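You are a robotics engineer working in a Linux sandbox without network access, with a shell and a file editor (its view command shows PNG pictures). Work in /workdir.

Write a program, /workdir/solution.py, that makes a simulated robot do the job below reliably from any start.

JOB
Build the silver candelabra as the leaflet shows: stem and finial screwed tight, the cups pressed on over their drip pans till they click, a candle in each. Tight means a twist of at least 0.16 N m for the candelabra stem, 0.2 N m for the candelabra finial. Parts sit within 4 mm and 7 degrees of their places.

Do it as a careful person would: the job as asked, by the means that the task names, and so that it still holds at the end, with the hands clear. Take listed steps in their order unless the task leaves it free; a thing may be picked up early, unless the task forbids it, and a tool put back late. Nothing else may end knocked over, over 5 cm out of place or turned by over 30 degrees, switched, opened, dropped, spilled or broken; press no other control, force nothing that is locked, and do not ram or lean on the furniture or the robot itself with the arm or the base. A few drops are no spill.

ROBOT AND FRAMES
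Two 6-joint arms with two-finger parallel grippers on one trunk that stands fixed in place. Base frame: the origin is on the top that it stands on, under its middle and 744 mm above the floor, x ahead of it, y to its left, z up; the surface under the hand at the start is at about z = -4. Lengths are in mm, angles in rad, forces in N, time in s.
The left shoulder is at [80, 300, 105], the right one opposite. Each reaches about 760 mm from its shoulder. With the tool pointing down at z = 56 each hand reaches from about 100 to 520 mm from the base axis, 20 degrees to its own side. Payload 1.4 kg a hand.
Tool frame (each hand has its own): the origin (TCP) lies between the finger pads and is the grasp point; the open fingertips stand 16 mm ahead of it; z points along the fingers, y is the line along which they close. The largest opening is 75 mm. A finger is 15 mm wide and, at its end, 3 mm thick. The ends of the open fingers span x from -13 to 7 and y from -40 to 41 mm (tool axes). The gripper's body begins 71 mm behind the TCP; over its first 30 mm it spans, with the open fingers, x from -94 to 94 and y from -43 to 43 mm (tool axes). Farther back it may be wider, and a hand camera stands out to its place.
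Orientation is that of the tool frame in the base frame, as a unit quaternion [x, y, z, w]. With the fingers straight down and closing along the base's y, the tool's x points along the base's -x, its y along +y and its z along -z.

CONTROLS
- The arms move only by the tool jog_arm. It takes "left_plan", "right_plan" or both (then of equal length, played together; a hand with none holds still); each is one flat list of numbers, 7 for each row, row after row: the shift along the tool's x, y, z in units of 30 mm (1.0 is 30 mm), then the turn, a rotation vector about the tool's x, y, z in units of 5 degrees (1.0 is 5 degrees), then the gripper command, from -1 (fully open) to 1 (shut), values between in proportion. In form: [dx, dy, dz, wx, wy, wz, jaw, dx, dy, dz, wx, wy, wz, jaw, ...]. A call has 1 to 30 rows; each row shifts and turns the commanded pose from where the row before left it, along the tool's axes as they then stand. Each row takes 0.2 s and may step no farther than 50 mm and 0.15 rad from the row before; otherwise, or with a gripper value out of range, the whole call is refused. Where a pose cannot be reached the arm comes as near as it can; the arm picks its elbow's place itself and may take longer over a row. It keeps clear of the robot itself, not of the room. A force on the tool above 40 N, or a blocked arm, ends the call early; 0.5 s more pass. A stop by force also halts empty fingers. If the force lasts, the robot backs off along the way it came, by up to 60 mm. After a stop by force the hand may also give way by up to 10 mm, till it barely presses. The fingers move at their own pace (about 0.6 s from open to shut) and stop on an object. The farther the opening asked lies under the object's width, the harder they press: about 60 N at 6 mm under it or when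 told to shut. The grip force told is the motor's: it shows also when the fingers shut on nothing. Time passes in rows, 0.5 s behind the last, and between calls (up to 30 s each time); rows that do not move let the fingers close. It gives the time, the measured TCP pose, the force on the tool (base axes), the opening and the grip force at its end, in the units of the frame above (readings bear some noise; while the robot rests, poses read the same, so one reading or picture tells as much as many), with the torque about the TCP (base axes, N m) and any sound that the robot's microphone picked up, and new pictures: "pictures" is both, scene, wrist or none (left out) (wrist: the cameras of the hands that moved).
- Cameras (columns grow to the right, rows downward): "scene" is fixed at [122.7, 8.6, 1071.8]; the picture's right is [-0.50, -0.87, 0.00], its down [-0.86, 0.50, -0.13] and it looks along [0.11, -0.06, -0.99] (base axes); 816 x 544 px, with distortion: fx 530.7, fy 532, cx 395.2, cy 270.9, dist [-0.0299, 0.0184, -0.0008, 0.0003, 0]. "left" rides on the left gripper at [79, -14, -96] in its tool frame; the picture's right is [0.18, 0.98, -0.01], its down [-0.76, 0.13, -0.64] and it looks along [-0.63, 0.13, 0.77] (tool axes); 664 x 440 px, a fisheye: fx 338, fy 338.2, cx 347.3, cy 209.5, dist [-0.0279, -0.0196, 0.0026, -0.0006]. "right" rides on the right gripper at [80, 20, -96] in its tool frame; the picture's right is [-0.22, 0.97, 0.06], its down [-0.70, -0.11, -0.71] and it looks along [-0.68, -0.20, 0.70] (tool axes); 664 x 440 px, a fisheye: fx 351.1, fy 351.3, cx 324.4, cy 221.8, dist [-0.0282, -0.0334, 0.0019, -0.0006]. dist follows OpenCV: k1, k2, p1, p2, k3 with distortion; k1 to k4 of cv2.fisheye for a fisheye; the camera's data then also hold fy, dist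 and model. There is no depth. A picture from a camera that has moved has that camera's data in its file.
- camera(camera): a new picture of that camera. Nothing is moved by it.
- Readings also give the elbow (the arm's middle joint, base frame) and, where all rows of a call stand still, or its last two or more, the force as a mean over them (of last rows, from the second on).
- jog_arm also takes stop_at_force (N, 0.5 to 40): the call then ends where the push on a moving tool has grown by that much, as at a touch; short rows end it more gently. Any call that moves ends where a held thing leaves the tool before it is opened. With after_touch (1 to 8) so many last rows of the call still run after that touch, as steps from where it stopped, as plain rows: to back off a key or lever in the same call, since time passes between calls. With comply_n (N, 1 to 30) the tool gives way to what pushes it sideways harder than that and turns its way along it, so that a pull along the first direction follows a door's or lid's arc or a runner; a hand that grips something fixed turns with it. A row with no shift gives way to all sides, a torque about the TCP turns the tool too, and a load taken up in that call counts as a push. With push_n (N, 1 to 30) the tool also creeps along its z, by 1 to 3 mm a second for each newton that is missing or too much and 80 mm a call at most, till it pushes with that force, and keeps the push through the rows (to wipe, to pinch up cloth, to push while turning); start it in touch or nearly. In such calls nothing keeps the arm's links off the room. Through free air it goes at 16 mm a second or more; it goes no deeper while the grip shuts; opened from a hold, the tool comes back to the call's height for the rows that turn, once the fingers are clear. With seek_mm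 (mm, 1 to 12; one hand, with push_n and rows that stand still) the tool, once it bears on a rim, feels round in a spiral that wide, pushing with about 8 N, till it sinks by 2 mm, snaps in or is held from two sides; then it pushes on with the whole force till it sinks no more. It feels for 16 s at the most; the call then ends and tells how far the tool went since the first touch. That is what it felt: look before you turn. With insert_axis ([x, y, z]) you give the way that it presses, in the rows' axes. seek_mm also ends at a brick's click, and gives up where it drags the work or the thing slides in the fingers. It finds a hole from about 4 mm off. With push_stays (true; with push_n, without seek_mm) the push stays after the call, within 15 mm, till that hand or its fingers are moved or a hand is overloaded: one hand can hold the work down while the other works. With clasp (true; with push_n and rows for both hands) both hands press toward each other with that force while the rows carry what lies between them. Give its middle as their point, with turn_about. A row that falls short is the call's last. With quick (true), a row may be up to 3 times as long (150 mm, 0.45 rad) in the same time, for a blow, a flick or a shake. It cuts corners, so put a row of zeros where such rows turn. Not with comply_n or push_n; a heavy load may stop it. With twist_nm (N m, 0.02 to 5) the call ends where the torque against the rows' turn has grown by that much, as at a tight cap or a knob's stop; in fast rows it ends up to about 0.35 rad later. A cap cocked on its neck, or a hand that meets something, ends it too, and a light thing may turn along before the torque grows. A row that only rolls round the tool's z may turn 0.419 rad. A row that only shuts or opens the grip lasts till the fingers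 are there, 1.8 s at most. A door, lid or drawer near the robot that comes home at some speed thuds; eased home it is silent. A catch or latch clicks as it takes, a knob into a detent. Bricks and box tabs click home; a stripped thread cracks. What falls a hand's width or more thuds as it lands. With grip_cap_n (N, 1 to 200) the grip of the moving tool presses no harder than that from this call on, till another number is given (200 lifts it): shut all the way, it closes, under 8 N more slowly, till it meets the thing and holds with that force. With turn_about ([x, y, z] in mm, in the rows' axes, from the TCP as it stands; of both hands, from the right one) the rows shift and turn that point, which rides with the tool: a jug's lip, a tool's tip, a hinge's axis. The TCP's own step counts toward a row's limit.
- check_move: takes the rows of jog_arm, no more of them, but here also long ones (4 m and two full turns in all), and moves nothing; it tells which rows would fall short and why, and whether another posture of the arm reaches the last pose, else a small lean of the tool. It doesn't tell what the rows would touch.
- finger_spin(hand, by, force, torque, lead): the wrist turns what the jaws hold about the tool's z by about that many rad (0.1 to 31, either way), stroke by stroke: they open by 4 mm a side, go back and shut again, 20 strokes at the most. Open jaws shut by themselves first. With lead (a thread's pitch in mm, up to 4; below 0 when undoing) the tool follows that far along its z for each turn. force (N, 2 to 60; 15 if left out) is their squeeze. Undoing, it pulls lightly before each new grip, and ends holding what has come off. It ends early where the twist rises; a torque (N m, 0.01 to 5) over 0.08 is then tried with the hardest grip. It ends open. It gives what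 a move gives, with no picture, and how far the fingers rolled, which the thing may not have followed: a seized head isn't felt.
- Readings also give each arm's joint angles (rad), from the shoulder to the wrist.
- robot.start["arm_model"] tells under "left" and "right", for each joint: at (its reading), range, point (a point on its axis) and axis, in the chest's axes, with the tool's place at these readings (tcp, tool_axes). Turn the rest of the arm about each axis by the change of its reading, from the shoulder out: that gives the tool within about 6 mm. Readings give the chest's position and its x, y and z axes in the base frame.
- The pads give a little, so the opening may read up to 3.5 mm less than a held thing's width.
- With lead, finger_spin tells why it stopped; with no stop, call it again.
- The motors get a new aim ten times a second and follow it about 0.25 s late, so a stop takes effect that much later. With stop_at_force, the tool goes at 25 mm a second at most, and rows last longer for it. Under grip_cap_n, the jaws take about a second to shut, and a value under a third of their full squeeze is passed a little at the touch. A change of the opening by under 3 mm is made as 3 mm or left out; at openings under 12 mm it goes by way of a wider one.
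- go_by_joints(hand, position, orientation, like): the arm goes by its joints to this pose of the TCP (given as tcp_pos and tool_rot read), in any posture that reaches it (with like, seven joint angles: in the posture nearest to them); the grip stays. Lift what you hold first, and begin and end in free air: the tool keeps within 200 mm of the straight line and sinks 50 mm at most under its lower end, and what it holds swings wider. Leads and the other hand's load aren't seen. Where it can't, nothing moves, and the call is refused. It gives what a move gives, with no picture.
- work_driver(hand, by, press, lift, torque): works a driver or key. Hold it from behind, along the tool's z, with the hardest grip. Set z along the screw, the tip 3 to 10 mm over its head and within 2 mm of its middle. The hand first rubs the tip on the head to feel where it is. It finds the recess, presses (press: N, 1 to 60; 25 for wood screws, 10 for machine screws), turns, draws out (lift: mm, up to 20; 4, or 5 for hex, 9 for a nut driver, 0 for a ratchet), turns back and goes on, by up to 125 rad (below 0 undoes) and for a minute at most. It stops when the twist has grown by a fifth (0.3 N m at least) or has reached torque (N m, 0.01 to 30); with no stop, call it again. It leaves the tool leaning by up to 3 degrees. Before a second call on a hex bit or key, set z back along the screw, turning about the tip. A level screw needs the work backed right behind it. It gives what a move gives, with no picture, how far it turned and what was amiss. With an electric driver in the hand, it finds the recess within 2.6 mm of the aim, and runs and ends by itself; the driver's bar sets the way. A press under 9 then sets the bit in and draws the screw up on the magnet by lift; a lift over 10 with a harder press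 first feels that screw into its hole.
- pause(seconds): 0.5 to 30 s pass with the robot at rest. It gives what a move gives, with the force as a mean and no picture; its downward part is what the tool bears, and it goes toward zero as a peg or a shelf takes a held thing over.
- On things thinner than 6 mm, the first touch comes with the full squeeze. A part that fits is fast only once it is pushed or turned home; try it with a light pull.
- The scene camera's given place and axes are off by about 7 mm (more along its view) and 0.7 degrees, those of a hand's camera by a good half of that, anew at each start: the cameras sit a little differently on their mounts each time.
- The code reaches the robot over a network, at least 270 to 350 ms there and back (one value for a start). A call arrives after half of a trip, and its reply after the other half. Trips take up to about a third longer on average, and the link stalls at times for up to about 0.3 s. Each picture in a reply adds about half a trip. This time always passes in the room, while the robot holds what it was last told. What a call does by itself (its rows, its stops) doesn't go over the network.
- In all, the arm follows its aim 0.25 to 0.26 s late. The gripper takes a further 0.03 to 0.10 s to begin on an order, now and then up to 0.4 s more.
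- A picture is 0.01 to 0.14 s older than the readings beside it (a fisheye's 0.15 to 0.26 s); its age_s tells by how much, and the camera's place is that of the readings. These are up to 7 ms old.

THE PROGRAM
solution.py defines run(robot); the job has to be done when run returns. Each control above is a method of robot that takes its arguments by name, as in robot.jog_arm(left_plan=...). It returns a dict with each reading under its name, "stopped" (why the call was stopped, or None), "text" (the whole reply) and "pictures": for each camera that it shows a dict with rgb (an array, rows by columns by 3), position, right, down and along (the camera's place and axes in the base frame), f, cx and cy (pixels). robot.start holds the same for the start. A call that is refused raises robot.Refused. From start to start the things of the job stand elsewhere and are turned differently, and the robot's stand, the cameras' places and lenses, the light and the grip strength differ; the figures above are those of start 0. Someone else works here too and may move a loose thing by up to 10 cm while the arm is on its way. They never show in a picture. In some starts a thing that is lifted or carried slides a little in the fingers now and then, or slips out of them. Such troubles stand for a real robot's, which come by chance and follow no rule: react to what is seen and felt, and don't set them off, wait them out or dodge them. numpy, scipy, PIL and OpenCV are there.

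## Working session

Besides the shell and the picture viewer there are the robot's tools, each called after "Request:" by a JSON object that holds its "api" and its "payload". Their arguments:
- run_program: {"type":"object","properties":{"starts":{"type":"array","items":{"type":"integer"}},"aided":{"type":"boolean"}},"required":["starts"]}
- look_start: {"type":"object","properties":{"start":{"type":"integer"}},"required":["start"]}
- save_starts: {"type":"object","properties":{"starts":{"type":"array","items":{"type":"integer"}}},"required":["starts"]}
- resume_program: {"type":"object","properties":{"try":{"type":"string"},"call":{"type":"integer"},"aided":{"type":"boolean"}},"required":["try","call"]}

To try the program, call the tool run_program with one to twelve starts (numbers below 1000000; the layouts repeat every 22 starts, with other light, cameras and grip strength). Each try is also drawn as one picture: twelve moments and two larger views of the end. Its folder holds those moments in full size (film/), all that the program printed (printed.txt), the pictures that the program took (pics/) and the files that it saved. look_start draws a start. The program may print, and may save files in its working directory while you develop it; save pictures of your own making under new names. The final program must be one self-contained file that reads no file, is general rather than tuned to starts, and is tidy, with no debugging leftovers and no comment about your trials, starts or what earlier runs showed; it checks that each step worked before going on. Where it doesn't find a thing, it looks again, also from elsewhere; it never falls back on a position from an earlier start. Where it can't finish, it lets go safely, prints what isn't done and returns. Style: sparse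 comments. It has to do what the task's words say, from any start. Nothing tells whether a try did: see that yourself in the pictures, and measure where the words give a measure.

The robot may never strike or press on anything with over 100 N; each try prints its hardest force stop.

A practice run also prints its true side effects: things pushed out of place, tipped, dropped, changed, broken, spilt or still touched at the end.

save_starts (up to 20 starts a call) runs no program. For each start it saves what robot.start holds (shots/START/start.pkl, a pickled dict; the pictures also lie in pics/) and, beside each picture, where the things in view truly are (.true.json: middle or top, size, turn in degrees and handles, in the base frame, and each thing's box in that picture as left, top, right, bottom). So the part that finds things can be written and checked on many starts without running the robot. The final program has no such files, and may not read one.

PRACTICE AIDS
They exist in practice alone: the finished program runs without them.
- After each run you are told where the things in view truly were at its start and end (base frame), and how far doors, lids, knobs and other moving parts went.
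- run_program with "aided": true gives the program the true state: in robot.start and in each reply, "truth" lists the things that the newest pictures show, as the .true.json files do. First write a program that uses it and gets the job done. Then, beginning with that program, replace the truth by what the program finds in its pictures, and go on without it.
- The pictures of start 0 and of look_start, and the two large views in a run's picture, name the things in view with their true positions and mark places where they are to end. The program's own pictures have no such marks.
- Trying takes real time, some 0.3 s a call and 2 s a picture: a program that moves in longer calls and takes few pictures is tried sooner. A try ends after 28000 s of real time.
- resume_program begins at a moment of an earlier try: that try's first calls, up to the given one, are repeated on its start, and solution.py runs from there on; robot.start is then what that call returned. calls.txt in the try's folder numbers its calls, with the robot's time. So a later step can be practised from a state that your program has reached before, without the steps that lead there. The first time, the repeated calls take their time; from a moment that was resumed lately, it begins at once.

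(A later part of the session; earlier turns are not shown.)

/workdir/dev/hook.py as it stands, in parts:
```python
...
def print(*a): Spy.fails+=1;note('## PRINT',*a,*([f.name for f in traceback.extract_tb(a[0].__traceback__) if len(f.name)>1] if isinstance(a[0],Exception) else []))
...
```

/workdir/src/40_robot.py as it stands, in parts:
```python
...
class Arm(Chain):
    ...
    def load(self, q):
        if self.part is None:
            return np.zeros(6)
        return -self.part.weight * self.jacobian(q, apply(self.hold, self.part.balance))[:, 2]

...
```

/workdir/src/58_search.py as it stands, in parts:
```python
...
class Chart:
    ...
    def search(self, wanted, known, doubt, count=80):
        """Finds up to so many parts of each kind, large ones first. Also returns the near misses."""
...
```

```bash
cd /workdir && cat > dev/lg.sh <<'E'
# lg.sh RUN START FROM TO [grep -v pattern]
awk -v a=$3 -v b=$4 '$1>=a && $1<=b' /workdir/runs/$(printf %03d $1)_start$2*/log.txt | sed -E 's/ t[0-9]+ +/ /; s/ +/ /g; s/\[ /[/g; s/ \]/]/g; s/\.([] ])/\1/g; s/candelabra //; s/\.0,/,/g' | grep -Ev "${5:-zzz}" | cut -c1-130
E
sh dev/lg.sh 25 0 398 470
```

```text
398 refit r host4 0.37 [0.1 1.6 0] [0 0 -1.1]
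398 T finial [422, -40, 171.0] yaw 142.0 tilt 0 d [-4.6 -4.6 -1.4]
398 anchor r host3 0.47 [-0.6 -0.3 0.5] [-0.2 -0.1 -0.1]
398 anchor r host2 0.47 [-0 0 -0] [-0.1 -0.3 0]
398 check_seat r finial 0.31 [-1.1 -0.1 1.4] [1.1 -0.9 -0.3]
398 # seated finial [-0.6 0.8 1.4] 1.4 True
398 # carry arm [220 199 16] r 173 0.7 0.6 seat [409 -25 138] lean 95
401 pick r arm 0.28 [2.2 -1.6 -0.5] [0.7 -2 -0.1]
407 find_hold r arm 0.38 [-3.3 3.7 -1.6] [-0.8 -3.9 -2.4]
407 picked 7.4
407 T arm [224, 176, 43.0] yaw -107.0 tilt 84 d [2.7 -3.6 -3.8]
407 insert
407 ## PRINT the arm sits badly in the fingers build install carry insert
407 # recover
411 find_hold r arm 0.31 [0.5 -1.5 0.3] [1 0.9 -0.3]
417 put_down r arm 0.28 [0.7 -0.8 0] [-0.5 0.1 -0.1]
430 peek [427.2 -35.4 103.4] [422, 427, 430]
430 refit lrr host4 0.36 [-3.9 -2.6 0.5] [0 0 -0.8]
430 inspect lrr hub 0.40 [0.4 -0.6 0.3] [-0.4 0.5 -0.4]
430 inspect lrr stem 0.30 [0 -0.3 0.2] [0.7 -0 0.5]
430 inspect lrr finial 0.39 [1.4 -0.1 -0] [-0.3 1.8 -0.5]
430 # carry arm [128 80 8] r 177 1.2 0.6 seat [405 -27 139] lean 83
433 pick r arm 0.29 [-0.4 3.4 -1.6] [-0.2 -1.5 -0.2]
437 find_hold r arm 0.35 [-0.2 -0.8 0.3] [-0.9 -0.4 -4]
437 picked 7.4
437 T arm [119, 72, 45.0] yaw -142.0 tilt 82 d [-1.7 -0.3 -3.6]
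437 insert
440 !! refused go_by_joints it found no way there; nothing moved
443 find_hold r arm 0.40 [-1.2 -0.9 -0.9] [-0.3 -1 2.2]
443 anchor r host4 0.36 [0.2 -2 -2.2] [-0.2 0.1 0.2]
443 anchor r host3 0.35 [0.5 -0 0.1] [-0.2 -0.3 0]
443 anchor l host4 0.33 [-1 -1.6 -0.1] [-0.1 0.6 0.1]
443 anchor l host3 0.34 [0.1 -0.4 -0.2] [0 0.6 0]
443 gauge rl arm 0.36 [0.4 0.2 -0] [0 0.6 -0.5]
443 T arm [362, -5, 191.0] yaw 150.0 tilt 2 d [-0.6 -3.4 -3.2]
448 find_hold r arm 0.38 [-0.4 -0.1 -0.1] [0.4 -0.5 -0.5]
448 anchor r host4 0.42 [0.4 1.2 0.7] [0 0.8 0.3]
448 anchor r host3 0.41 [0.2 0.1 0.1] [-0 0.6 0.3]
448 anchor l host4 0.38 [0.2 -0.6 1] [-0.1 0.6 0.2]
448 anchor l host3 0.36 [-0 -0.1 0] [0 0.5 -0]
448 gauge rl arm 0.33 [1.6 0.7 0.4] [-0 -0.1 0.2]
448 T arm [372, -8, 171.0] yaw 148.0 tilt 7 d [0.3 -3 -3.1]
453 start [-2.3 0.6 28.3] tilt [3.5 5.5 -0.7] F [-3.4 -2.3 2.3]
454 slid [-1.4 -5.3 21.4] tilt [4.2 5.3 -1.4] F [-3.5 -5.4 3.3]
455 upright [-2.9 -7.9 20.5] tilt [-0.8 0.6 0] F [-1.5 -1.4 4.3]
460 find_hold r arm 0.35 [0.3 0.4 0.2] [-1.3 0.3 1.1]
460 anchor r host4 0.35 [0.7 -0.2 1.6] [-0 0.5 0.2]
460 anchor r host3 0.39 [1 0.2 -0.1] [-0.1 0.1 0.2]
460 anchor l host4 0.36 [0.2 0.2 -0.5] [0.1 0.3 0.1]
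460 anchor l host3 0.37 [-0.1 0.2 0.1] [-0.1 0.3 -0.1]
460 gauge rl arm 0.35 [0.5 0.6 0.9] [0.6 0.2 -1.1]
460 T arm [371, -10, 169.0] yaw 149.0 tilt 8 d [-0.3 -3.8 -2.8]
461 start [-0.2 -2.9 23.3] tilt [-6.2 0.8 1.3] F [0.5 1.1 -1.2]
462 slid [3.2 4.4 14.2] tilt [-6.4 -1 0.4] F [6.9 7.7 -0.8]
463 upright [4.3 5.3 10.5] tilt [-0.1 0.3 0.2] F [-2.1 -2.1 0.1]
469 find_hold r arm 0.32 [1.4 1.3 0.2] [1.1 1.3 2.9]
469 anchor r host4 0.37 [-1 1.4 -0.1] [0.1 1 0.3]
469 anchor r host3 0.35 [-0.5 0.1 -0] [-0 0.4 0.3]
469 anchor l host4 0.28 [-3.3 -0.6 -0.5] [0.2 0.2 0.5]
469 anchor l host3 0.27 [0.1 -0.1 -0] [0 0.4 0.3]
469 gauge rl arm 0.29 [2.1 0.7 0.6] [0.1 -1.6 0.2]
469 T arm [369, -10, 166.0] yaw 152.0 tilt 4 d [-3.8 -4.5 -2.4]
```

```bash
cd /workdir && cat > dev/en.py <<'E'
import sys,re,glob
for d in sys.argv[1:]:
  for f in sorted(glob.glob(f'/workdir/runs/{d}/log.txt')):
    print('\n==',f.split('/')[3],end='')
    for l in open(f):
        w=l.split()
        if len(w)<3: continue
        if '# carry' in l and 'seat' in l: print('\n'+w[0],w[4],end=': ')
        m=re.search(r'^\d+ t\d+ +([a-z]+) ?(\d*) \[([^\]]*)\] tilt',l)
        if m and m[1] not in('stop','more','stroke'):
            v=[float(x) for x in m[3].split()]
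            print(('\n     ' if m[1]=='start' else '')+m[1][:2]+m[2]+('(%.0f,%.0f,%.1f)'%tuple(v) if m[1] not in('sink','press') else '=%.1f'%v[2]),end=' ')
E
python3 dev/en.py '025_*'
```

```text
== 025_start0
103 stem: 
     st(-3,1,16.7) sl(1,1,7.3) up(2,2,5.2) si0=4.5 se(1,1,5.1) 
199 hub: 
     st(-2,-0,20.3) sl(2,1,10.0) up(2,1,1.0) si0=0.0 se(-0,0,-0.5) 
251 finial: 
     st(-3,-0,14.7) sl(1,1,8.4) up(2,1,7.6) si0=8.1 si1=8.7 si2=7.5 si0=7.9 se(0,-1,7.8) 
398 arm: 
430 arm: 
     st(-2,1,28.3) sl(-1,-5,21.4) up(-3,-8,20.5) 
     st(-0,-3,23.3) sl(3,4,14.2) up(4,5,10.5) 
     st(-2,3,21.5) sl(-3,-5,19.5) up(-5,-8,19.9) 
     st(-4,-2,22.1) sl(6,6,18.3) up(8,13,-10.0) 
     st(0,3,22.6) sl(4,-7,19.8) up(6,-10,21.7) 
     st(0,-3,24.4) sl(5,13,-3.9) up(11,19,-30.1) 
537 arm: 
     st(-2,2,22.3) sl(-0,-0,14.3) up(0,1,5.3) si0=0.2 si0=-0.3 se(-0,0,0.7) 
565 arm: 
     st(-2,-2,22.6) sl(1,2,15.3) up(-0,3,10.9) si0=9.5 si0=0.3 si0=-0.0 se(-2,2,2.2) 
598 arm: 
     st(-1,2,23.5) sl(-0,-0,20.5) up(-1,-0,9.6) si0=1.0 si0=1.1 se(-0,-0,1.2) 
659 arm: 
     st(-1,2,23.0) sl(0,-1,19.1) up(1,-0,6.8) si0=-1.0 si0=-0.8 se(2,1,-1.1) 
689 arm: 
     st(-1,2,24.0) sl(-1,2,13.4) up(-1,2,1.8) si0=0.2 si0=0.1 se(-0,2,0.1) 
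723 pan: 
== 025_start15
103 stem: 
     st(-3,0,17.7) sl(-0,-1,7.4) up(1,-1,6.5) si0=6.5 se(0,0,5.2) 
200 hub: 
     st(-2,-0,19.4) sl(1,0,12.8) up(1,0,3.3) si0=-0.1 si0=-0.6 se(-0,2,-0.9) 
257 finial: 
== 025_start8
215 stem: 
     st(-2,0,17.3) sl(1,1,7.4) up(2,1,5.0) si0=5.2 se(0,-0,5.3) 
312 hub: 
     st(-2,0,21.4) sl(0,-1,10.2) up(-0,-1,1.1) si0=-0.2 si0=-0.6 se(0,-0,-0.1) 
355 finial: 
     st(1,-2,14.8) sl(0,2,9.6) up(1,4,8.0) si0=7.4 se(0,1,7.2) 
493 arm: 
     st(-2,2,21.9) sl(1,-1,17.0) up(2,-1,6.5) si0=-0.7 si0=-1.0 se(-1,32,9.1) 
     st(-1,2,24.1) sl(4,-3,12.6) up(3,-4,1.3) si0=-6.2 se(8,-40,-10.0) 
583 arm: 
     st(-2,2,22.2) sl(1,0,14.3) up(0,1,0.9) si0=0.1 se(0,-0,0.7) 
615 arm: 
     st(-2,3,23.3) sl(-0,-0,13.1) up(-0,0,5.9) si0=3.0 si0=0.7 si0=-0.2 se(-0,1,1.4) 
653 arm: 
     st(-2,2,24.0) sl(2,-4,18.6) up(5,-4,10.4) 
     st(-1,-1,23.3) sl(4,-3,8.2) up(7,-4,-0.6) 
     st(-0,3,22.6) sl(0,-7,13.7) up(1,-7,5.0) 
     st(-2,-3,22.1) sl(4,-3,8.3) up(8,-4,-2.0) 
     st(0,2,21.5) sl(-1,-7,12.3) up(-2,-6,5.2) 
     st(-1,-2,23.3) sl(5,-2,9.2) up(8,-7,-2.7) 
763 arm: 
     st(-1,-2,21.9) sl(-1,3,19.0) up(-1,3,19.4) 
     st(-0,2,23.1) sl(0,-6,14.2) up(0,-6,2.8) 
     st(0,-2,23.0) sl(-1,4,18.9) up(-1,5,21.2) 
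     st(-0,3,21.9) sl(-1,-5,16.0) up(-0,-6,11.8) 
     st(-0,-3,23.1) sl(-0,6,18.9) up(0,5,9.5) si0=0.9 si0=1.2 se(-1,11,3.3) 
     st(0,2,22.1) sl(0,-5,20.1) up(2,-5,13.2) 
```

```bash
cd /workdir && sh dev/lg.sh 25 8 500 520 'start|slid|upri|sink'; echo; sh dev/lg.sh 25 8 660 676
```

```text
504 find_hold l arm 0.33 [1.4 1.1 0] [0.3 3.1 -0.4]
504 picked 7.2
504 T arm [508, 149, 42.0] yaw -20.0 tilt 79 d [3.5 4.7 -2.3]
504 insert
510 find_hold l arm 0.37 [-1.1 2.2 -0.7] [-0.2 0.9 -1.5]
510 anchor l host4 0.27 [-0.4 -2.7 1.6] [-0.3 -0.1 -0.5]
510 anchor l host3 0.27 [-0 0 -0] [-0.2 -0.2 -0.6]
510 anchor r host4 0.35 [-1.7 -0.2 0.4] [-0.7 -0.3 -0.1]
510 anchor r host3 0.34 [-0.3 -0.1 0.1] [-0.7 -0.1 -0.2]
510 gauge lr arm 0.35 [0.1 -3.2 0.4] [-0.8 0.3 0.2]
510 T arm [383, -188, 187.0] yaw -61.0 tilt 1 d [7.2 4.2 -2.1]
515 find_hold l arm 0.31 [-0.1 0.1 -0.6] [0.4 -0.2 -0.1]
515 anchor l host4 0.29 [-0.1 -1.7 0.5] [-0.6 0.1 0.2]
515 anchor l host3 0.24 [-0 0 0] [-0.6 0.2 0.2]
515 anchor r host4 0.35 [-0.2 -0.2 0] [-0.6 -0.2 -0.2]
515 anchor r host3 0.34 [-0.1 -0.1 0.1] [-0.5 -0.1 -0.1]
515 gauge lr arm 0.27 [0.3 -2.9 0.5] [0.2 -0.3 0.6]
515 T arm [381, -185, 161.0] yaw -59.0 tilt 9 d [6.6 3.9 -2.1]

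664 find_hold r arm 0.36 [-0.9 1.2 1.1] [0.2 -1.4 4.1]
664 picked 7.2
664 T arm [309, 150, 55.0] yaw 180.0 tilt 73 d [5.4 4.7 -5.2]
664 insert
671 find_hold r arm 0.30 [-2.3 -0.7 -0.4] [-1 0.5 -1.2]
671 anchor r host6 0.28 [-1.6 -0.2 -0.7] [-0.5 0.1 -0.2]
671 anchor r host3 0.32 [-0 -0.1 -0] [-0.1 0.2 -0.3]
671 anchor l host6 0.31 [-0.6 -1 0.4] [-0.1 0.4 -0.1]
671 anchor l host3 0.26 [0.8 -0.2 0.1] [-0.4 0.2 -0.2]
671 gauge rl arm 0.25 [0.6 0.6 0.2] [0.2 0.3 -1.1]
671 T arm [384, -191, 182.0] yaw -71.0 tilt 1 d [9.3 5.9 -2.6]
675 find_hold r arm 0.28 [-0 0.4 0.6] [0.1 -0.4 0.6]
675 anchor r host6 0.25 [1.1 -0.7 -0] [-0.4 0.1 0.1]
675 anchor r host3 0.30 [0.3 0 0] [-0.2 0.3 -0.4]
675 anchor l host6 0.31 [-0.4 0.2 -0.3] [-0.2 0.4 -0.1]
675 anchor l host3 0.26 [0.7 -0.3 0.3] [-0.4 0.4 -0.2]
675 gauge rl arm 0.24 [0.7 0.5 0.2] [0.1 0.2 -0.7]
675 T arm [380, -184, 162.0] yaw -69.0 tilt 9 d [10.1 6.1 -2.9]
```

```bash
cd /workdir && sh dev/lg.sh 25 8 521 526 'start|slid|upri|sink'; sh dev/lg.sh 25 8 493 493; grep -h 'refit' runs/025_start8/log.txt; python3 - <<'E'
import pickle,glob
o=None
for f in sorted(glob.glob('/workdir/runs/025_start8/v*.pkl')):
    d=pickle.load(open(f,'rb'));t={x['name'][11:]:(x['centre'][:2],x['yaw']) for x in d['truth'] if x['name'][11:] in('foot','hub')}
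    if len(t)==2 and t!=o and int(f[-8:-4])>340:
        import numpy as np
        h=[p for k,p,_ in d['parts'] if k=='hub'][0];print(f[-8:-4],t,'est %.1f'%(np.degrees(np.arctan2(h[1,0],h[0,0]))%90),t['hub'][1]%90);o=t
E
ls runs/025_start8/f052* runs/025_start8/f067*|xargs -n1 basename | tr '\n' ' '
```

```text
521 find_hold l arm 0.00 [0 0 0] [0 0 0]
521 find_hold l arm 0.00 [0 0 0] [0 0 0]
521 find_hold l arm 0.00 [0 0 0] [0 0 0]
521 find_hold l arm 0.00 [0 0 0] [0 0 0]
521 find_hold l arm 0.00 [0 0 0] [0 0 0]
521 find_hold l arm 0.19 [-2 4.6 -6.1] [3.8 -9.4 2.3]
521 find_hold l arm 0.00 [0 0 0] [0 0 0]
521 find_hold l arm 0.11 [2.2 -0.6 -0.4] [0.5 -2.1 -4.4]
521 anchor l host4 0.33 [1.2 -5.6 -0.6] [0.1 0.5 -0.3]
521 anchor l host3 0.31 [-0.1 0.1 0.3] [-0.4 0.6 -0.5]
521 anchor r host4 0.34 [-0 -0.1 0] [-0.6 -0.2 -0.3]
521 anchor r host3 0.34 [-0.5 -0.2 0.3] [-0.5 -0.1 -0.2]
521 gauge lr arm 0.11 [1.9 -3.5 1.1] [-1.9 0.1 4]
521 T arm [379, -185, 144.0] yaw -62.0 tilt 2 d [-1.1 -3.2 -0.3]
521 seen [-1.3 32.5 9.1] tilt [19.9 8.8 -21.6] F [-4.2 2.5 3.4]
493 refit r host4 0.29 [-0.1 1.9 0] [0 0 1.6]
493 T finial [351, -131, 168.0] yaw 26.0 tilt 0 d [6.8 3.9 -1.9]
493 anchor r host3 0.39 [0.1 -0.2 0] [-0.5 0.4 -0.2]
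493 anchor r host2 0.34 [0.1 0 -0.1] [-0.1 -0.1 -0.3]
493 check_seat r finial 0.34 [-0.8 -0.2 1.6] [-1 -0.8 -0.7]
493 # seated finial [-0.8 0.2 1.6] 1.3 True
493 # carry arm [520 129 10] l 1158 0.6 6.6 seat [354 -152 136] lean 91
312 t762    refit r host2 0.40 [ 1.8 -1.2  0. ] [0. 0. 0.]
493 t1199    refit r host4 0.29 [-0.1  1.9  0. ] [0.  0.  1.6]
564 t1362    refit llr host4 0.31 [-0.6 -1.5  0.7] [ 0.   0.  -1.5]
763 t1809    refit llr host6 0.26 [-0.   0.5  0.2] [ 0.   0.  -1.3]
872 t2043    refit lrl host6 0.26 [-1.4 -4.   0.2] [ 0.   0.  -3.7]
0341 {'foot': ([351.0, -131.0], -102.0), 'hub': ([351.0, -131.0], -152.0)} est 27.9 28.0
0382 {'foot': ([351.0, -131.0], -101.0), 'hub': ([351.0, -132.0], -152.0)} est 27.4 28.0
0493 {'foot': ([351.0, -131.0], -102.0), 'hub': ([351.0, -132.0], -152.0)} est 27.4 28.0
0647 {'foot': ([351.0, -131.0], -102.0), 'hub': ([351.0, -132.0], -153.0)} est 27.5 27.0
0798 {'foot': ([350.0, -134.0], -104.0), 'hub': ([350.0, -135.0], -156.0)} est 26.3 24.0
0821 {'foot': ([349.0, -135.0], -106.0), 'hub': ([350.0, -136.0], -158.0)} est 26.3 22.0
f0520_anchor_host3.jpg f0520_anchor_host4.jpg f0520_find_hold_arm.jpg f0520_gauge_arm.jpg f0521_anchor_host3.jpg f0521_anchor_host4.jpg f0521_gauge_arm.jpg f0526_anchor_host3.jpg f0526_anchor_host4.jpg f0526_find_hold_arm.jpg f0526_gauge_arm.jpg f0527_anchor_host3.jpg f0527_anchor_host4.jpg f0527_gauge_arm.jpg f0670_anchor_host3.jpg f0670_anchor_host6.jpg f0670_find_hold_arm.jpg f0670_gauge_arm.jpg f0671_anchor_host3.jpg f0671_anchor_host6.jpg f0671_gauge_arm.jpg f0674_anchor_host3.jpg f0674_anchor_host6.jpg f0674_find_hold_arm.jpg f0674_gauge_arm.jpg f0675_anchor_host3.jpg f0675_anchor_host6.jpg f0675_gauge_arm.jpg 
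```

```bash
cd /workdir; wc -l src/*.py dev/*.py | tail -60
```

```text
   172 src/58_search.py
   219 src/70_hands.py
   308 src/80_joining.py
   293 src/90_planning.py
    22 dev/armfit.py
    69 dev/ba.py
    15 dev/ba2.py
    34 dev/base.py
   104 dev/cal.py
    28 dev/cam.py
     8 dev/dry.py
    46 dev/e1.py
    23 dev/e2.py
    29 dev/e3.py
    40 dev/e4.py
    14 dev/e5.py
     6 dev/e6.py
     8 dev/e7.py
     7 dev/e8.py
    21 dev/e9.py
     7 dev/ed.py
    12 dev/en.py
    14 dev/grid.py
    92 dev/h.py
   116 dev/hook.py
    35 dev/kin.py
    21 dev/kk.py
    18 dev/lag.py
    36 dev/lib.py
    60 dev/mock.py
    10 dev/mont.py
    17 dev/p0.py
    23 dev/ring.py
    39 dev/sfm.py
    28 dev/shapefit.py
    33 dev/sv.py
    26 dev/sv2.py
     6 dev/t1.py
    10 dev/t10.py
    16 dev/t11.py
    13 dev/t12.py
     4 dev/t1s.py
    13 dev/t2.py
    14 dev/t3.py
    11 dev/t4.py
    14 dev/t5.py
    26 dev/t6.py
    12 dev/t7.py
    16 dev/t8.py
    15 dev/t9.py
     9 dev/tr.py
    15 dev/wl.py
   103 dev/x0.py
     7 dev/x1.py
    10 dev/x2.py
    18 dev/x3.py
    15 dev/x4.py
    11 dev/xd.py
     1 dev/xr.py
  3765 total
```

```bash
cd /workdir; cat src/80_joining.py
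```

```text
# ---------------------------------------------------------------- putting parts together

# For each kind: where it sits on its host, how deep it goes in, how far above its place
# it comes to rest by itself, the height of its lower end, and whether that end is a peg.
JOINTS = {"stem": ((0, 0, 34), 13.5, 5.5, 0, False),
          "hub": ((0, 0, 85), 18.7, 0, 0, False),
          "finial": ((0, 0, 22), 11.5, 6.5, 0, False),
          "arm": ((SOCKET_RADIUS, 0, 22), 19.8, 0, -19.8, True),
          "pan": ((ARM_SPAN, 0, 23.5), 16.2, 0, 0, False),
          "cup": ((ARM_SPAN, 0, 25.8), 13.9, 3, 0, False),
          "candle": ((0, 0, 20), 18, 0, 0, True)}
HOVER, PITCH = 22.0, 1.25


class Seat:
    def __init__(self, kind, host, turn=0.0):
        place, self.depth, self.proud, end, self.peg = JOINTS[kind]
        self.kind, self.host, self.tip = kind, host, end * UP
        self.offset = frame(about(2, turn)) @ frame(p=place)

    @property
    def pose(self):
        return self.host.pose @ self.offset

    @property
    def mouth(self):
        return apply(self.pose, self.tip + self.depth * UP)

    @property
    def lift(self):
        """Where the part waits before it goes in; the arms keep away from the finial."""
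        return self.pose[:3, :3] @ [8 * (self.kind == "arm"), 0, self.depth + HOVER + 12 * (self.kind == "hub")]

    def ghost(self):
        part = Part(self.kind, self.pose)
        part.seat, part.placed = self, True
        return part

    def miss(self, pose):
        """Where the part's lower end is, seen from where it belongs."""
        return apply(inv(self.pose) @ pose, self.tip) - self.tip


class Fitter(Hands):
    def built(self):
        return [p for p in self.room.parts if p.placed]

    def hidden(self, arm, seat, tools):
        """The cost of tool poses whose camera does not see the joint well."""
        cameras = (tools @ arm.mount).reshape(-1, 4, 4)
        eyes, others = cameras[:, :3, 3] + seat.depth * UP, [p for p in self.built() if p.top > seat.mouth[2] + 8]
        line = seat.mouth + (eyes - seat.mouth)[:, None] * np.linspace(0.08, 0.8, 12)[:, None]
        gap = self.room.distance(line, 10, [p for p in others if p is not seat.host]).min(1)
        return (np.clip((6 - gap) / 3, 0, 3) + 3 * np.maximum(-unit(eyes - seat.mouth)[:, 2] - 0.1, 0)).reshape(tools.shape[:-2])

    def anchor(self, view, seat, doubt, others=()):
        """Corrects where the view's hand is thought to be by where it sees the seat. Returns the score."""
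        built = self.built()
        near = [p for p in built if p is seat.host or p.shape.distance(apply(inv(p.pose), [seat.mouth]))[0] < 20]
        axes = between(UP, unit(seat.mouth - view.eye))
        for group, shift in ((built, 3 * doubt), (near, 1.5)):
            hiding = [*others, *(p.body for p in built if p not in group)]
            change, score = fit([view], [p.body for p in group], np.eye(4), freedom([shift, shift, shift / 3], 0.3, axes),
                                hiding, seat.mouth, thin=1 + len(group) // 4)
            error = seat.mouth - apply(change, seat.mouth)
            if score > 0.12:
                view.pose = shifted(view.pose, error)
                view.arm.correct(error)
        return score

    def refit(self, views, free):
        """Finds the whole candelabra again after it may have shifted."""
        built = self.built()
        change, score = fit(views, [p.body for p in built], np.eye(4), free, centre=built[0].pose[:3, 3])
        for part in built:
            part.pose = change @ part.pose
        return score

    def watch(self, arm, seat):
        """Brings the other hand's camera to where it sees the joint from the side."""
        helper, focus = arm.other, seat.mouth
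        tool = seat.pose @ frame(p=seat.depth * UP) @ inv(arm.hold)
        own = unit(apply(tool, arm.mount[:3, 3]) - focus)
        seated = seat.pose @ inv(arm.hold)
        arm.next_postures = [q for q in arm.inverse(np.array([seated, seated @ BACK])) if play(q) > -0.5]

        def rate(eyes):
            way = unit(eyes - focus)
            return norm(eyes - focus) / 150 + 4 * (way @ own) ** 4 + 4 * (way[:, 2] - 0.5) ** 2

        Q, eyes, cost = (a[:60] for a in self.room.viewpoints(helper, focus, rate))
        if not len(Q):
            return None
        points = np.vstack([apply(tool @ arm.hold, arm.part.shape.sparse), apply(seat.host.pose, seat.host.shape.sparse)])
        weights = np.exp(-norm(points - focus) / 20)
        bodies = [*hand_bodies(tool, arm.opening), (Balls(*arm_balls(arm, arm.joints())), np.eye(4)),
                  *(p.body for p in self.built() if p is not seat.host)]
        hidden = [np.average(concealed(points, eye, bodies + hand_bodies(helper.forward(q), helper.opening), 3),
                             weights=weights) for q, eye in zip(Q, eyes)]
        self.move(helper, Q[np.argmin(cost + 8 * np.array(hidden))])
        return helper

    def gauge(self, arm, helper, seat, doubt=1.0):
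        """Measures the held part against its seat."""
        part, views = arm.part, [self.look(a) for a in (arm, helper) if a]
        self.find_hold(arm, views[0], doubt)
        scores = [self.anchor(view, seat, doubt, [(part.shape, arm.pose() @ arm.hold)]) for view in views]
        if max(scores) < 0.14:
            raise Lost(seat.host, seat.host.centre)
        part.pose = arm.pose() @ arm.hold
        if helper and scores[1] > 0.14:
            tip, across = apply(part.pose, seat.tip), 0.7 if scores[0] > 0.14 else 3
            free = freedom([across, across, 3], [2, 2, 0.7], between(UP, unit(tip - views[0].eye)))
            part.pose = fit([v for v, s in zip(views, scores) if s > 0.14], *part.body, free, self.neighbours(part), seat.tip)[0]
            arm.correct(apply(part.pose, seat.tip) - tip)
            arm.hold = inv(arm.pose()) @ part.pose

    def engage(self, arm, helper, seat, tried):
        """Lands the part tilted a little short of the mouth and slides it till its edge catches."""
        def tool(aside, height, leaning):
            where = seat.tip + aside + (seat.depth + height) * UP
            lean = rotation(np.cross(UP, way) * (7 if seat.peg else -7) * DEG * leaning)
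            return seat.pose @ frame(lean, where) @ frame(p=-seat.tip) @ inv(arm.hold)

        ways = []
        for turn in (-45, 45, 0, -90, 90) if seat.kind == "arm" else range(0, 360, 45):
            way = about(2, turn * DEG)[:, 0]
            Q = arm.inverse(np.array([tool(-3 * way, 4, 1), tool(4 * way, -5, 1)]))
            cost = strain(Q).max()
            if cost < 99:
                cost += crowding(self.room.clearance(arm, Q, arm.opening, self.built()).min() - 0.5)
            ways.append((cost + sum(1 + way @ old for old in tried) + len(ways) / 100, way))
        way = min(ways, key=first)[1]
        tried.append(way)

        def tip():
            return apply(arm.hold, seat.tip)

        for height in (24, 3.5) if seat.kind == "hub" and len(tried) == 1 else (3.5,):
            start = tool(-2.5 * way * (seat.kind != "hub"), height, 1)
            arm.follow(arm.line(start, 5))
            arm.learn(arm.inverse(start))
            arm.trim(start, tip(), (2, 2, 2, 3, 3, 3), 2)
        self.gauge(arm, helper, seat, 0.6)
        arm.trim(tool(-2.5 * way, 3, 1), tip())
        self.report(arm, seat, "start")
        here = seat.miss(arm.pose() @ arm.hold)
        landing = np.linspace(here[2] - seat.depth, -2, 5)[1:]
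        path = [tool(-2.5 * way, h, 1) for h in landing] + [tool(s * way, -1, 1) for s in np.linspace(-2.5, 6, 9)]
        arm.follow(arm.inverse(np.array(path)), np.r_[0, 0, 0, 0.5, 1.5, [2] * 8], tip(), rest=0)
        self.report(arm, seat, "slid")
        here = seat.miss(arm.pose() @ arm.hold)
        aside, height = here * [1, 1, 0], here[2] - seat.depth
        path = [tool(aside + 3 * (1 - t) * way, height - 1 - 3 * t, 1 - t) for t in np.linspace(0, 1, 7)[1:]]
        arm.follow(arm.inverse(np.array(path)), 2, tip(), rest=1)
        self.report(arm, seat, "upright")
        here = seat.miss(arm.pose() @ arm.hold)
        if here[2] < seat.depth - 2.8 and norm(here[:2]) < 5:
            return True
        arm.follow(arm.line(tool(here * [1, 1, 0], 6, 0), 4), rest=0)
        return False

    def sink(self, arm, seat, push=3.0):
        """Pushes the engaged part down, rocking it where it sticks. Returns how high it stays."""
        rocking = 0
        for _ in range(12):
            before = seat.miss(arm.pose() @ arm.hold)
            t = np.linspace(0, 1, 13 if rocking else 5)[1:, None]
            circle = np.c_[np.cos(3 * np.pi * t), np.sin(3 * np.pi * t), 0 * t] * np.minimum(1, 5 * t * (1 - t) * 1.5)
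            step = np.clip(before[2] - seat.proud + 1, 1, 3 if rocking else 7)
            poses = frame(rotation(circle * rocking * 2 * DEG), seat.tip + before - step * t * UP) @ frame(p=-seat.tip)
            arm.follow(arm.inverse(seat.pose @ poses @ inv(arm.hold)), push + rocking, apply(arm.hold, seat.tip), 1)
            self.report(arm, seat, f"sink {rocking}")
            height = seat.miss(arm.pose() @ arm.hold)[2]
            if height < before[2] - 1.2:
                rocking = 0
            elif height < seat.proud + 1.5 or rocking == 2:
                break
            else:
                rocking += 1
            if height < -4:
                break
        return height

    def press(self, arm, seat):
        """Pushes the held cup ever harder till it clicks."""
        for force in (6, 10, 14, 18, 22, 25, 28, 31):
            if "snap" in arm.sounds or "click" in arm.sounds:
                break
            arm.drive = np.zeros(6)
            arm.follow([arm.joints()] * 3, force, apply(arm.hold, seat.tip))
            self.report(arm, seat, f"press {force}")
        for share in (0.5, 0):
            arm.follow([arm.joints()] * 2, share * force, apply(arm.hold, seat.tip))
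        return "snap" in arm.sounds or "click" in arm.sounds

    def insert(self, arm, seat):
        """Brings the held part to its seat, puts it in and lets go."""
        part, tried = arm.part, []
        arm.correct(-arm.correction)
        if self.turn_for(arm, seat.pose, seat.lift, functools.partial(self.hidden, arm, seat)) > 25:
            raise Failed(f"the {part.kind} sits badly in the fingers")
        self.reach(arm, shifted(seat.pose, seat.lift) @ inv(arm.hold))
        helper, arm.sounds = self.watch(arm, seat), ""
        self.gauge(arm, helper, seat)
        for _ in range(6):
            if not self.engage(arm, helper, seat, tried):
                continue
            self.sink(arm, seat)
            self.gauge(arm, helper, seat)
            self.report(arm, seat, "seen")
            miss = seat.miss(part.pose)
            if norm(miss[:2]) < 3.5 and miss[2] < seat.depth - 3.5:
                break
            arm.follow(arm.line(shifted(arm.pose(), (seat.depth + 6 - miss[2]) * UP), 4))
        else:
            raise Failed(f"the {part.kind} does not go in")
        if miss[2] > seat.proud + 2.5:
            self.sink(arm, seat, 5)
        part.fast = part.kind == "cup" and self.press(arm, seat)
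        self.let_go(arm)
        self.check_seat(part, seat, [self.look(a) for a in (arm, helper) if a])

    def check_seat(self, part, seat, views):
        """Sees how the part has come to sit."""
        part.placed, part.pose = False, seat.pose @ frame(p=(not part.fast) * seat.proud * UP)
        views = [view for view in views if self.anchor(view, seat, 1, [part.body]) > 0.14] or views
        part.pose, score = fit(views, *part.body, freedom([0.7, 0.7, 3], [2.5, 2.5, 3]), self.neighbours(part), seat.tip)
        if score < 0.7 * PLAIN[part.kind]:
            raise Lost(part, part.centre)
        miss, askew = seat.miss(part.pose), tilt(inv(seat.pose) @ part.pose)
        if not part.fast and (norm(miss[:2]) > 3 or miss[2] > seat.proud + 3 or askew > (6 + seat.proud) * DEG):
            raise Failed(f"the {part.kind} does not sit right")
        part.placed, part.seat = True, seat

    def grip_for_turning(self, part):
        """The arm, the grasp and the widest range of headings through which it can turn the part."""
        grasps, options = GRASPS[part.kind], []
        for arm, k in itertools.product(self.arms, range(grasps.proper.sum())):
            turns = heading(part.centre - arm.base) - np.arange(-180, 180, 5) * DEG
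            tools = frame(about(2, turns), part.seat.pose[:3, 3] + 3 * UP) @ grasps.poses[k, 0]
            Q = arm.inverse(tools)
            good = strain(Q) < 0.6
            if good.any():
                good[good] = self.room.clearance(arm, Q[good], grasps.width[k] + 14) > 1
            for run, in ndimage.find_objects(ndimage.label(good)[0]):
                span = np.arange(run.start, run.stop)[max(0, (run.stop - run.start - 36) // 2):][:36]
                if len(span) > 5 and strain(arm.inverse(tools[span[len(span) // 2]] @ BACK)) < 3:
                    options.append((len(span) - 4 * grasps.cost[k], arm, k, turns[span[:-1]]))
        if not options:
            raise Stuck(f"no hand can turn the {part.kind}")
        return max(options, key=first)[1:]

    def screw(self, part):
        """Turns the part stroke by stroke till the twist has stopped two strokes in a row."""
        arm, k, turns = self.grip_for_turning(part)
        grasps, seat, middle = GRASPS[part.kind], part.seat, turns[len(turns) // 2]
        height, stops, now = np.clip(seat.miss(part.pose)[2], 0, 8), 0, middle

        def tool(turn):
            return frame(about(2, turn), seat.pose[:3, 3] + height * UP) @ grasps.poses[k, 0]

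        def swing(start, end, push=0.0, **options):
            arm.follow(arm.rows_through(arm.inverse(tool(np.linspace(start, end, 14)))), push, rest=0, **options)

        self.park(arm.other)
        arm.jaw = grasps.width[k] + 14
        self.reach(arm, tool(middle) @ BACK)
        if self.anchor(self.look(arm), seat, 1) < 0.14:
            raise Lost(seat.host, seat.host.centre)
        arm.follow(arm.line(tool(middle), 10), rest=0)
        for _ in range(int(10 * 2 * np.pi / np.ptp(turns))):
            swing(now, turns[0])
            arm.settle()
            arm.grip(0, 200)
            if abs(arm.opening - grasps.width[k]) > 4:
                self.let_go(arm, grasps.width[k] + 20)
                raise Lost(part, part.centre)
            try:
                swing(turns[0], turns[-1], 1.5, twist_nm=0.25)
                stops = 0
            except Failed:
                stops += "torque" in (arm.reply["stopped"] or "")
                start = arm.pose()
                self.report(arm, seat, "stop")
                if stops:
                    arm.follow([arm.inverse(turned(start, about(2, -t * DEG), seat.pose[:3, 3])) for t in (1, 2, 3, 3, 4, 5, 6)])
                self.report(arm, seat, "more")
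                arm.relax()
            now = turns[np.argmin(norm(arm.inverse(tool(turns)) - arm.joints()))]
            self.report(arm, seat, f"stroke {(turns[0] - now) / DEG:.0f}")
            height = max(0, height - (turns[0] - now) / (2 * np.pi) * PITCH)
            arm.grip(grasps.width[k] + 14)
            if not arm.aim_known:
                arm.settle()
            if stops == 2:
                break
        swing(now, middle)
        arm.follow(arm.line(tool(middle) @ BACK, 10))
        part.fast, part.pose, view = stops == 2, seat.pose, self.look(arm)
        self.refit([view], freedom([3, 3, 0], [0, 0, 10 * (part.kind == "finial")]))
        self.check_seat(part, seat, [view])
        part.fast &= seat.miss(part.pose)[2] < 2
        if not part.fast:
            raise Failed(f"the {part.kind} is not tight")
        part.pose = seat.pose
```

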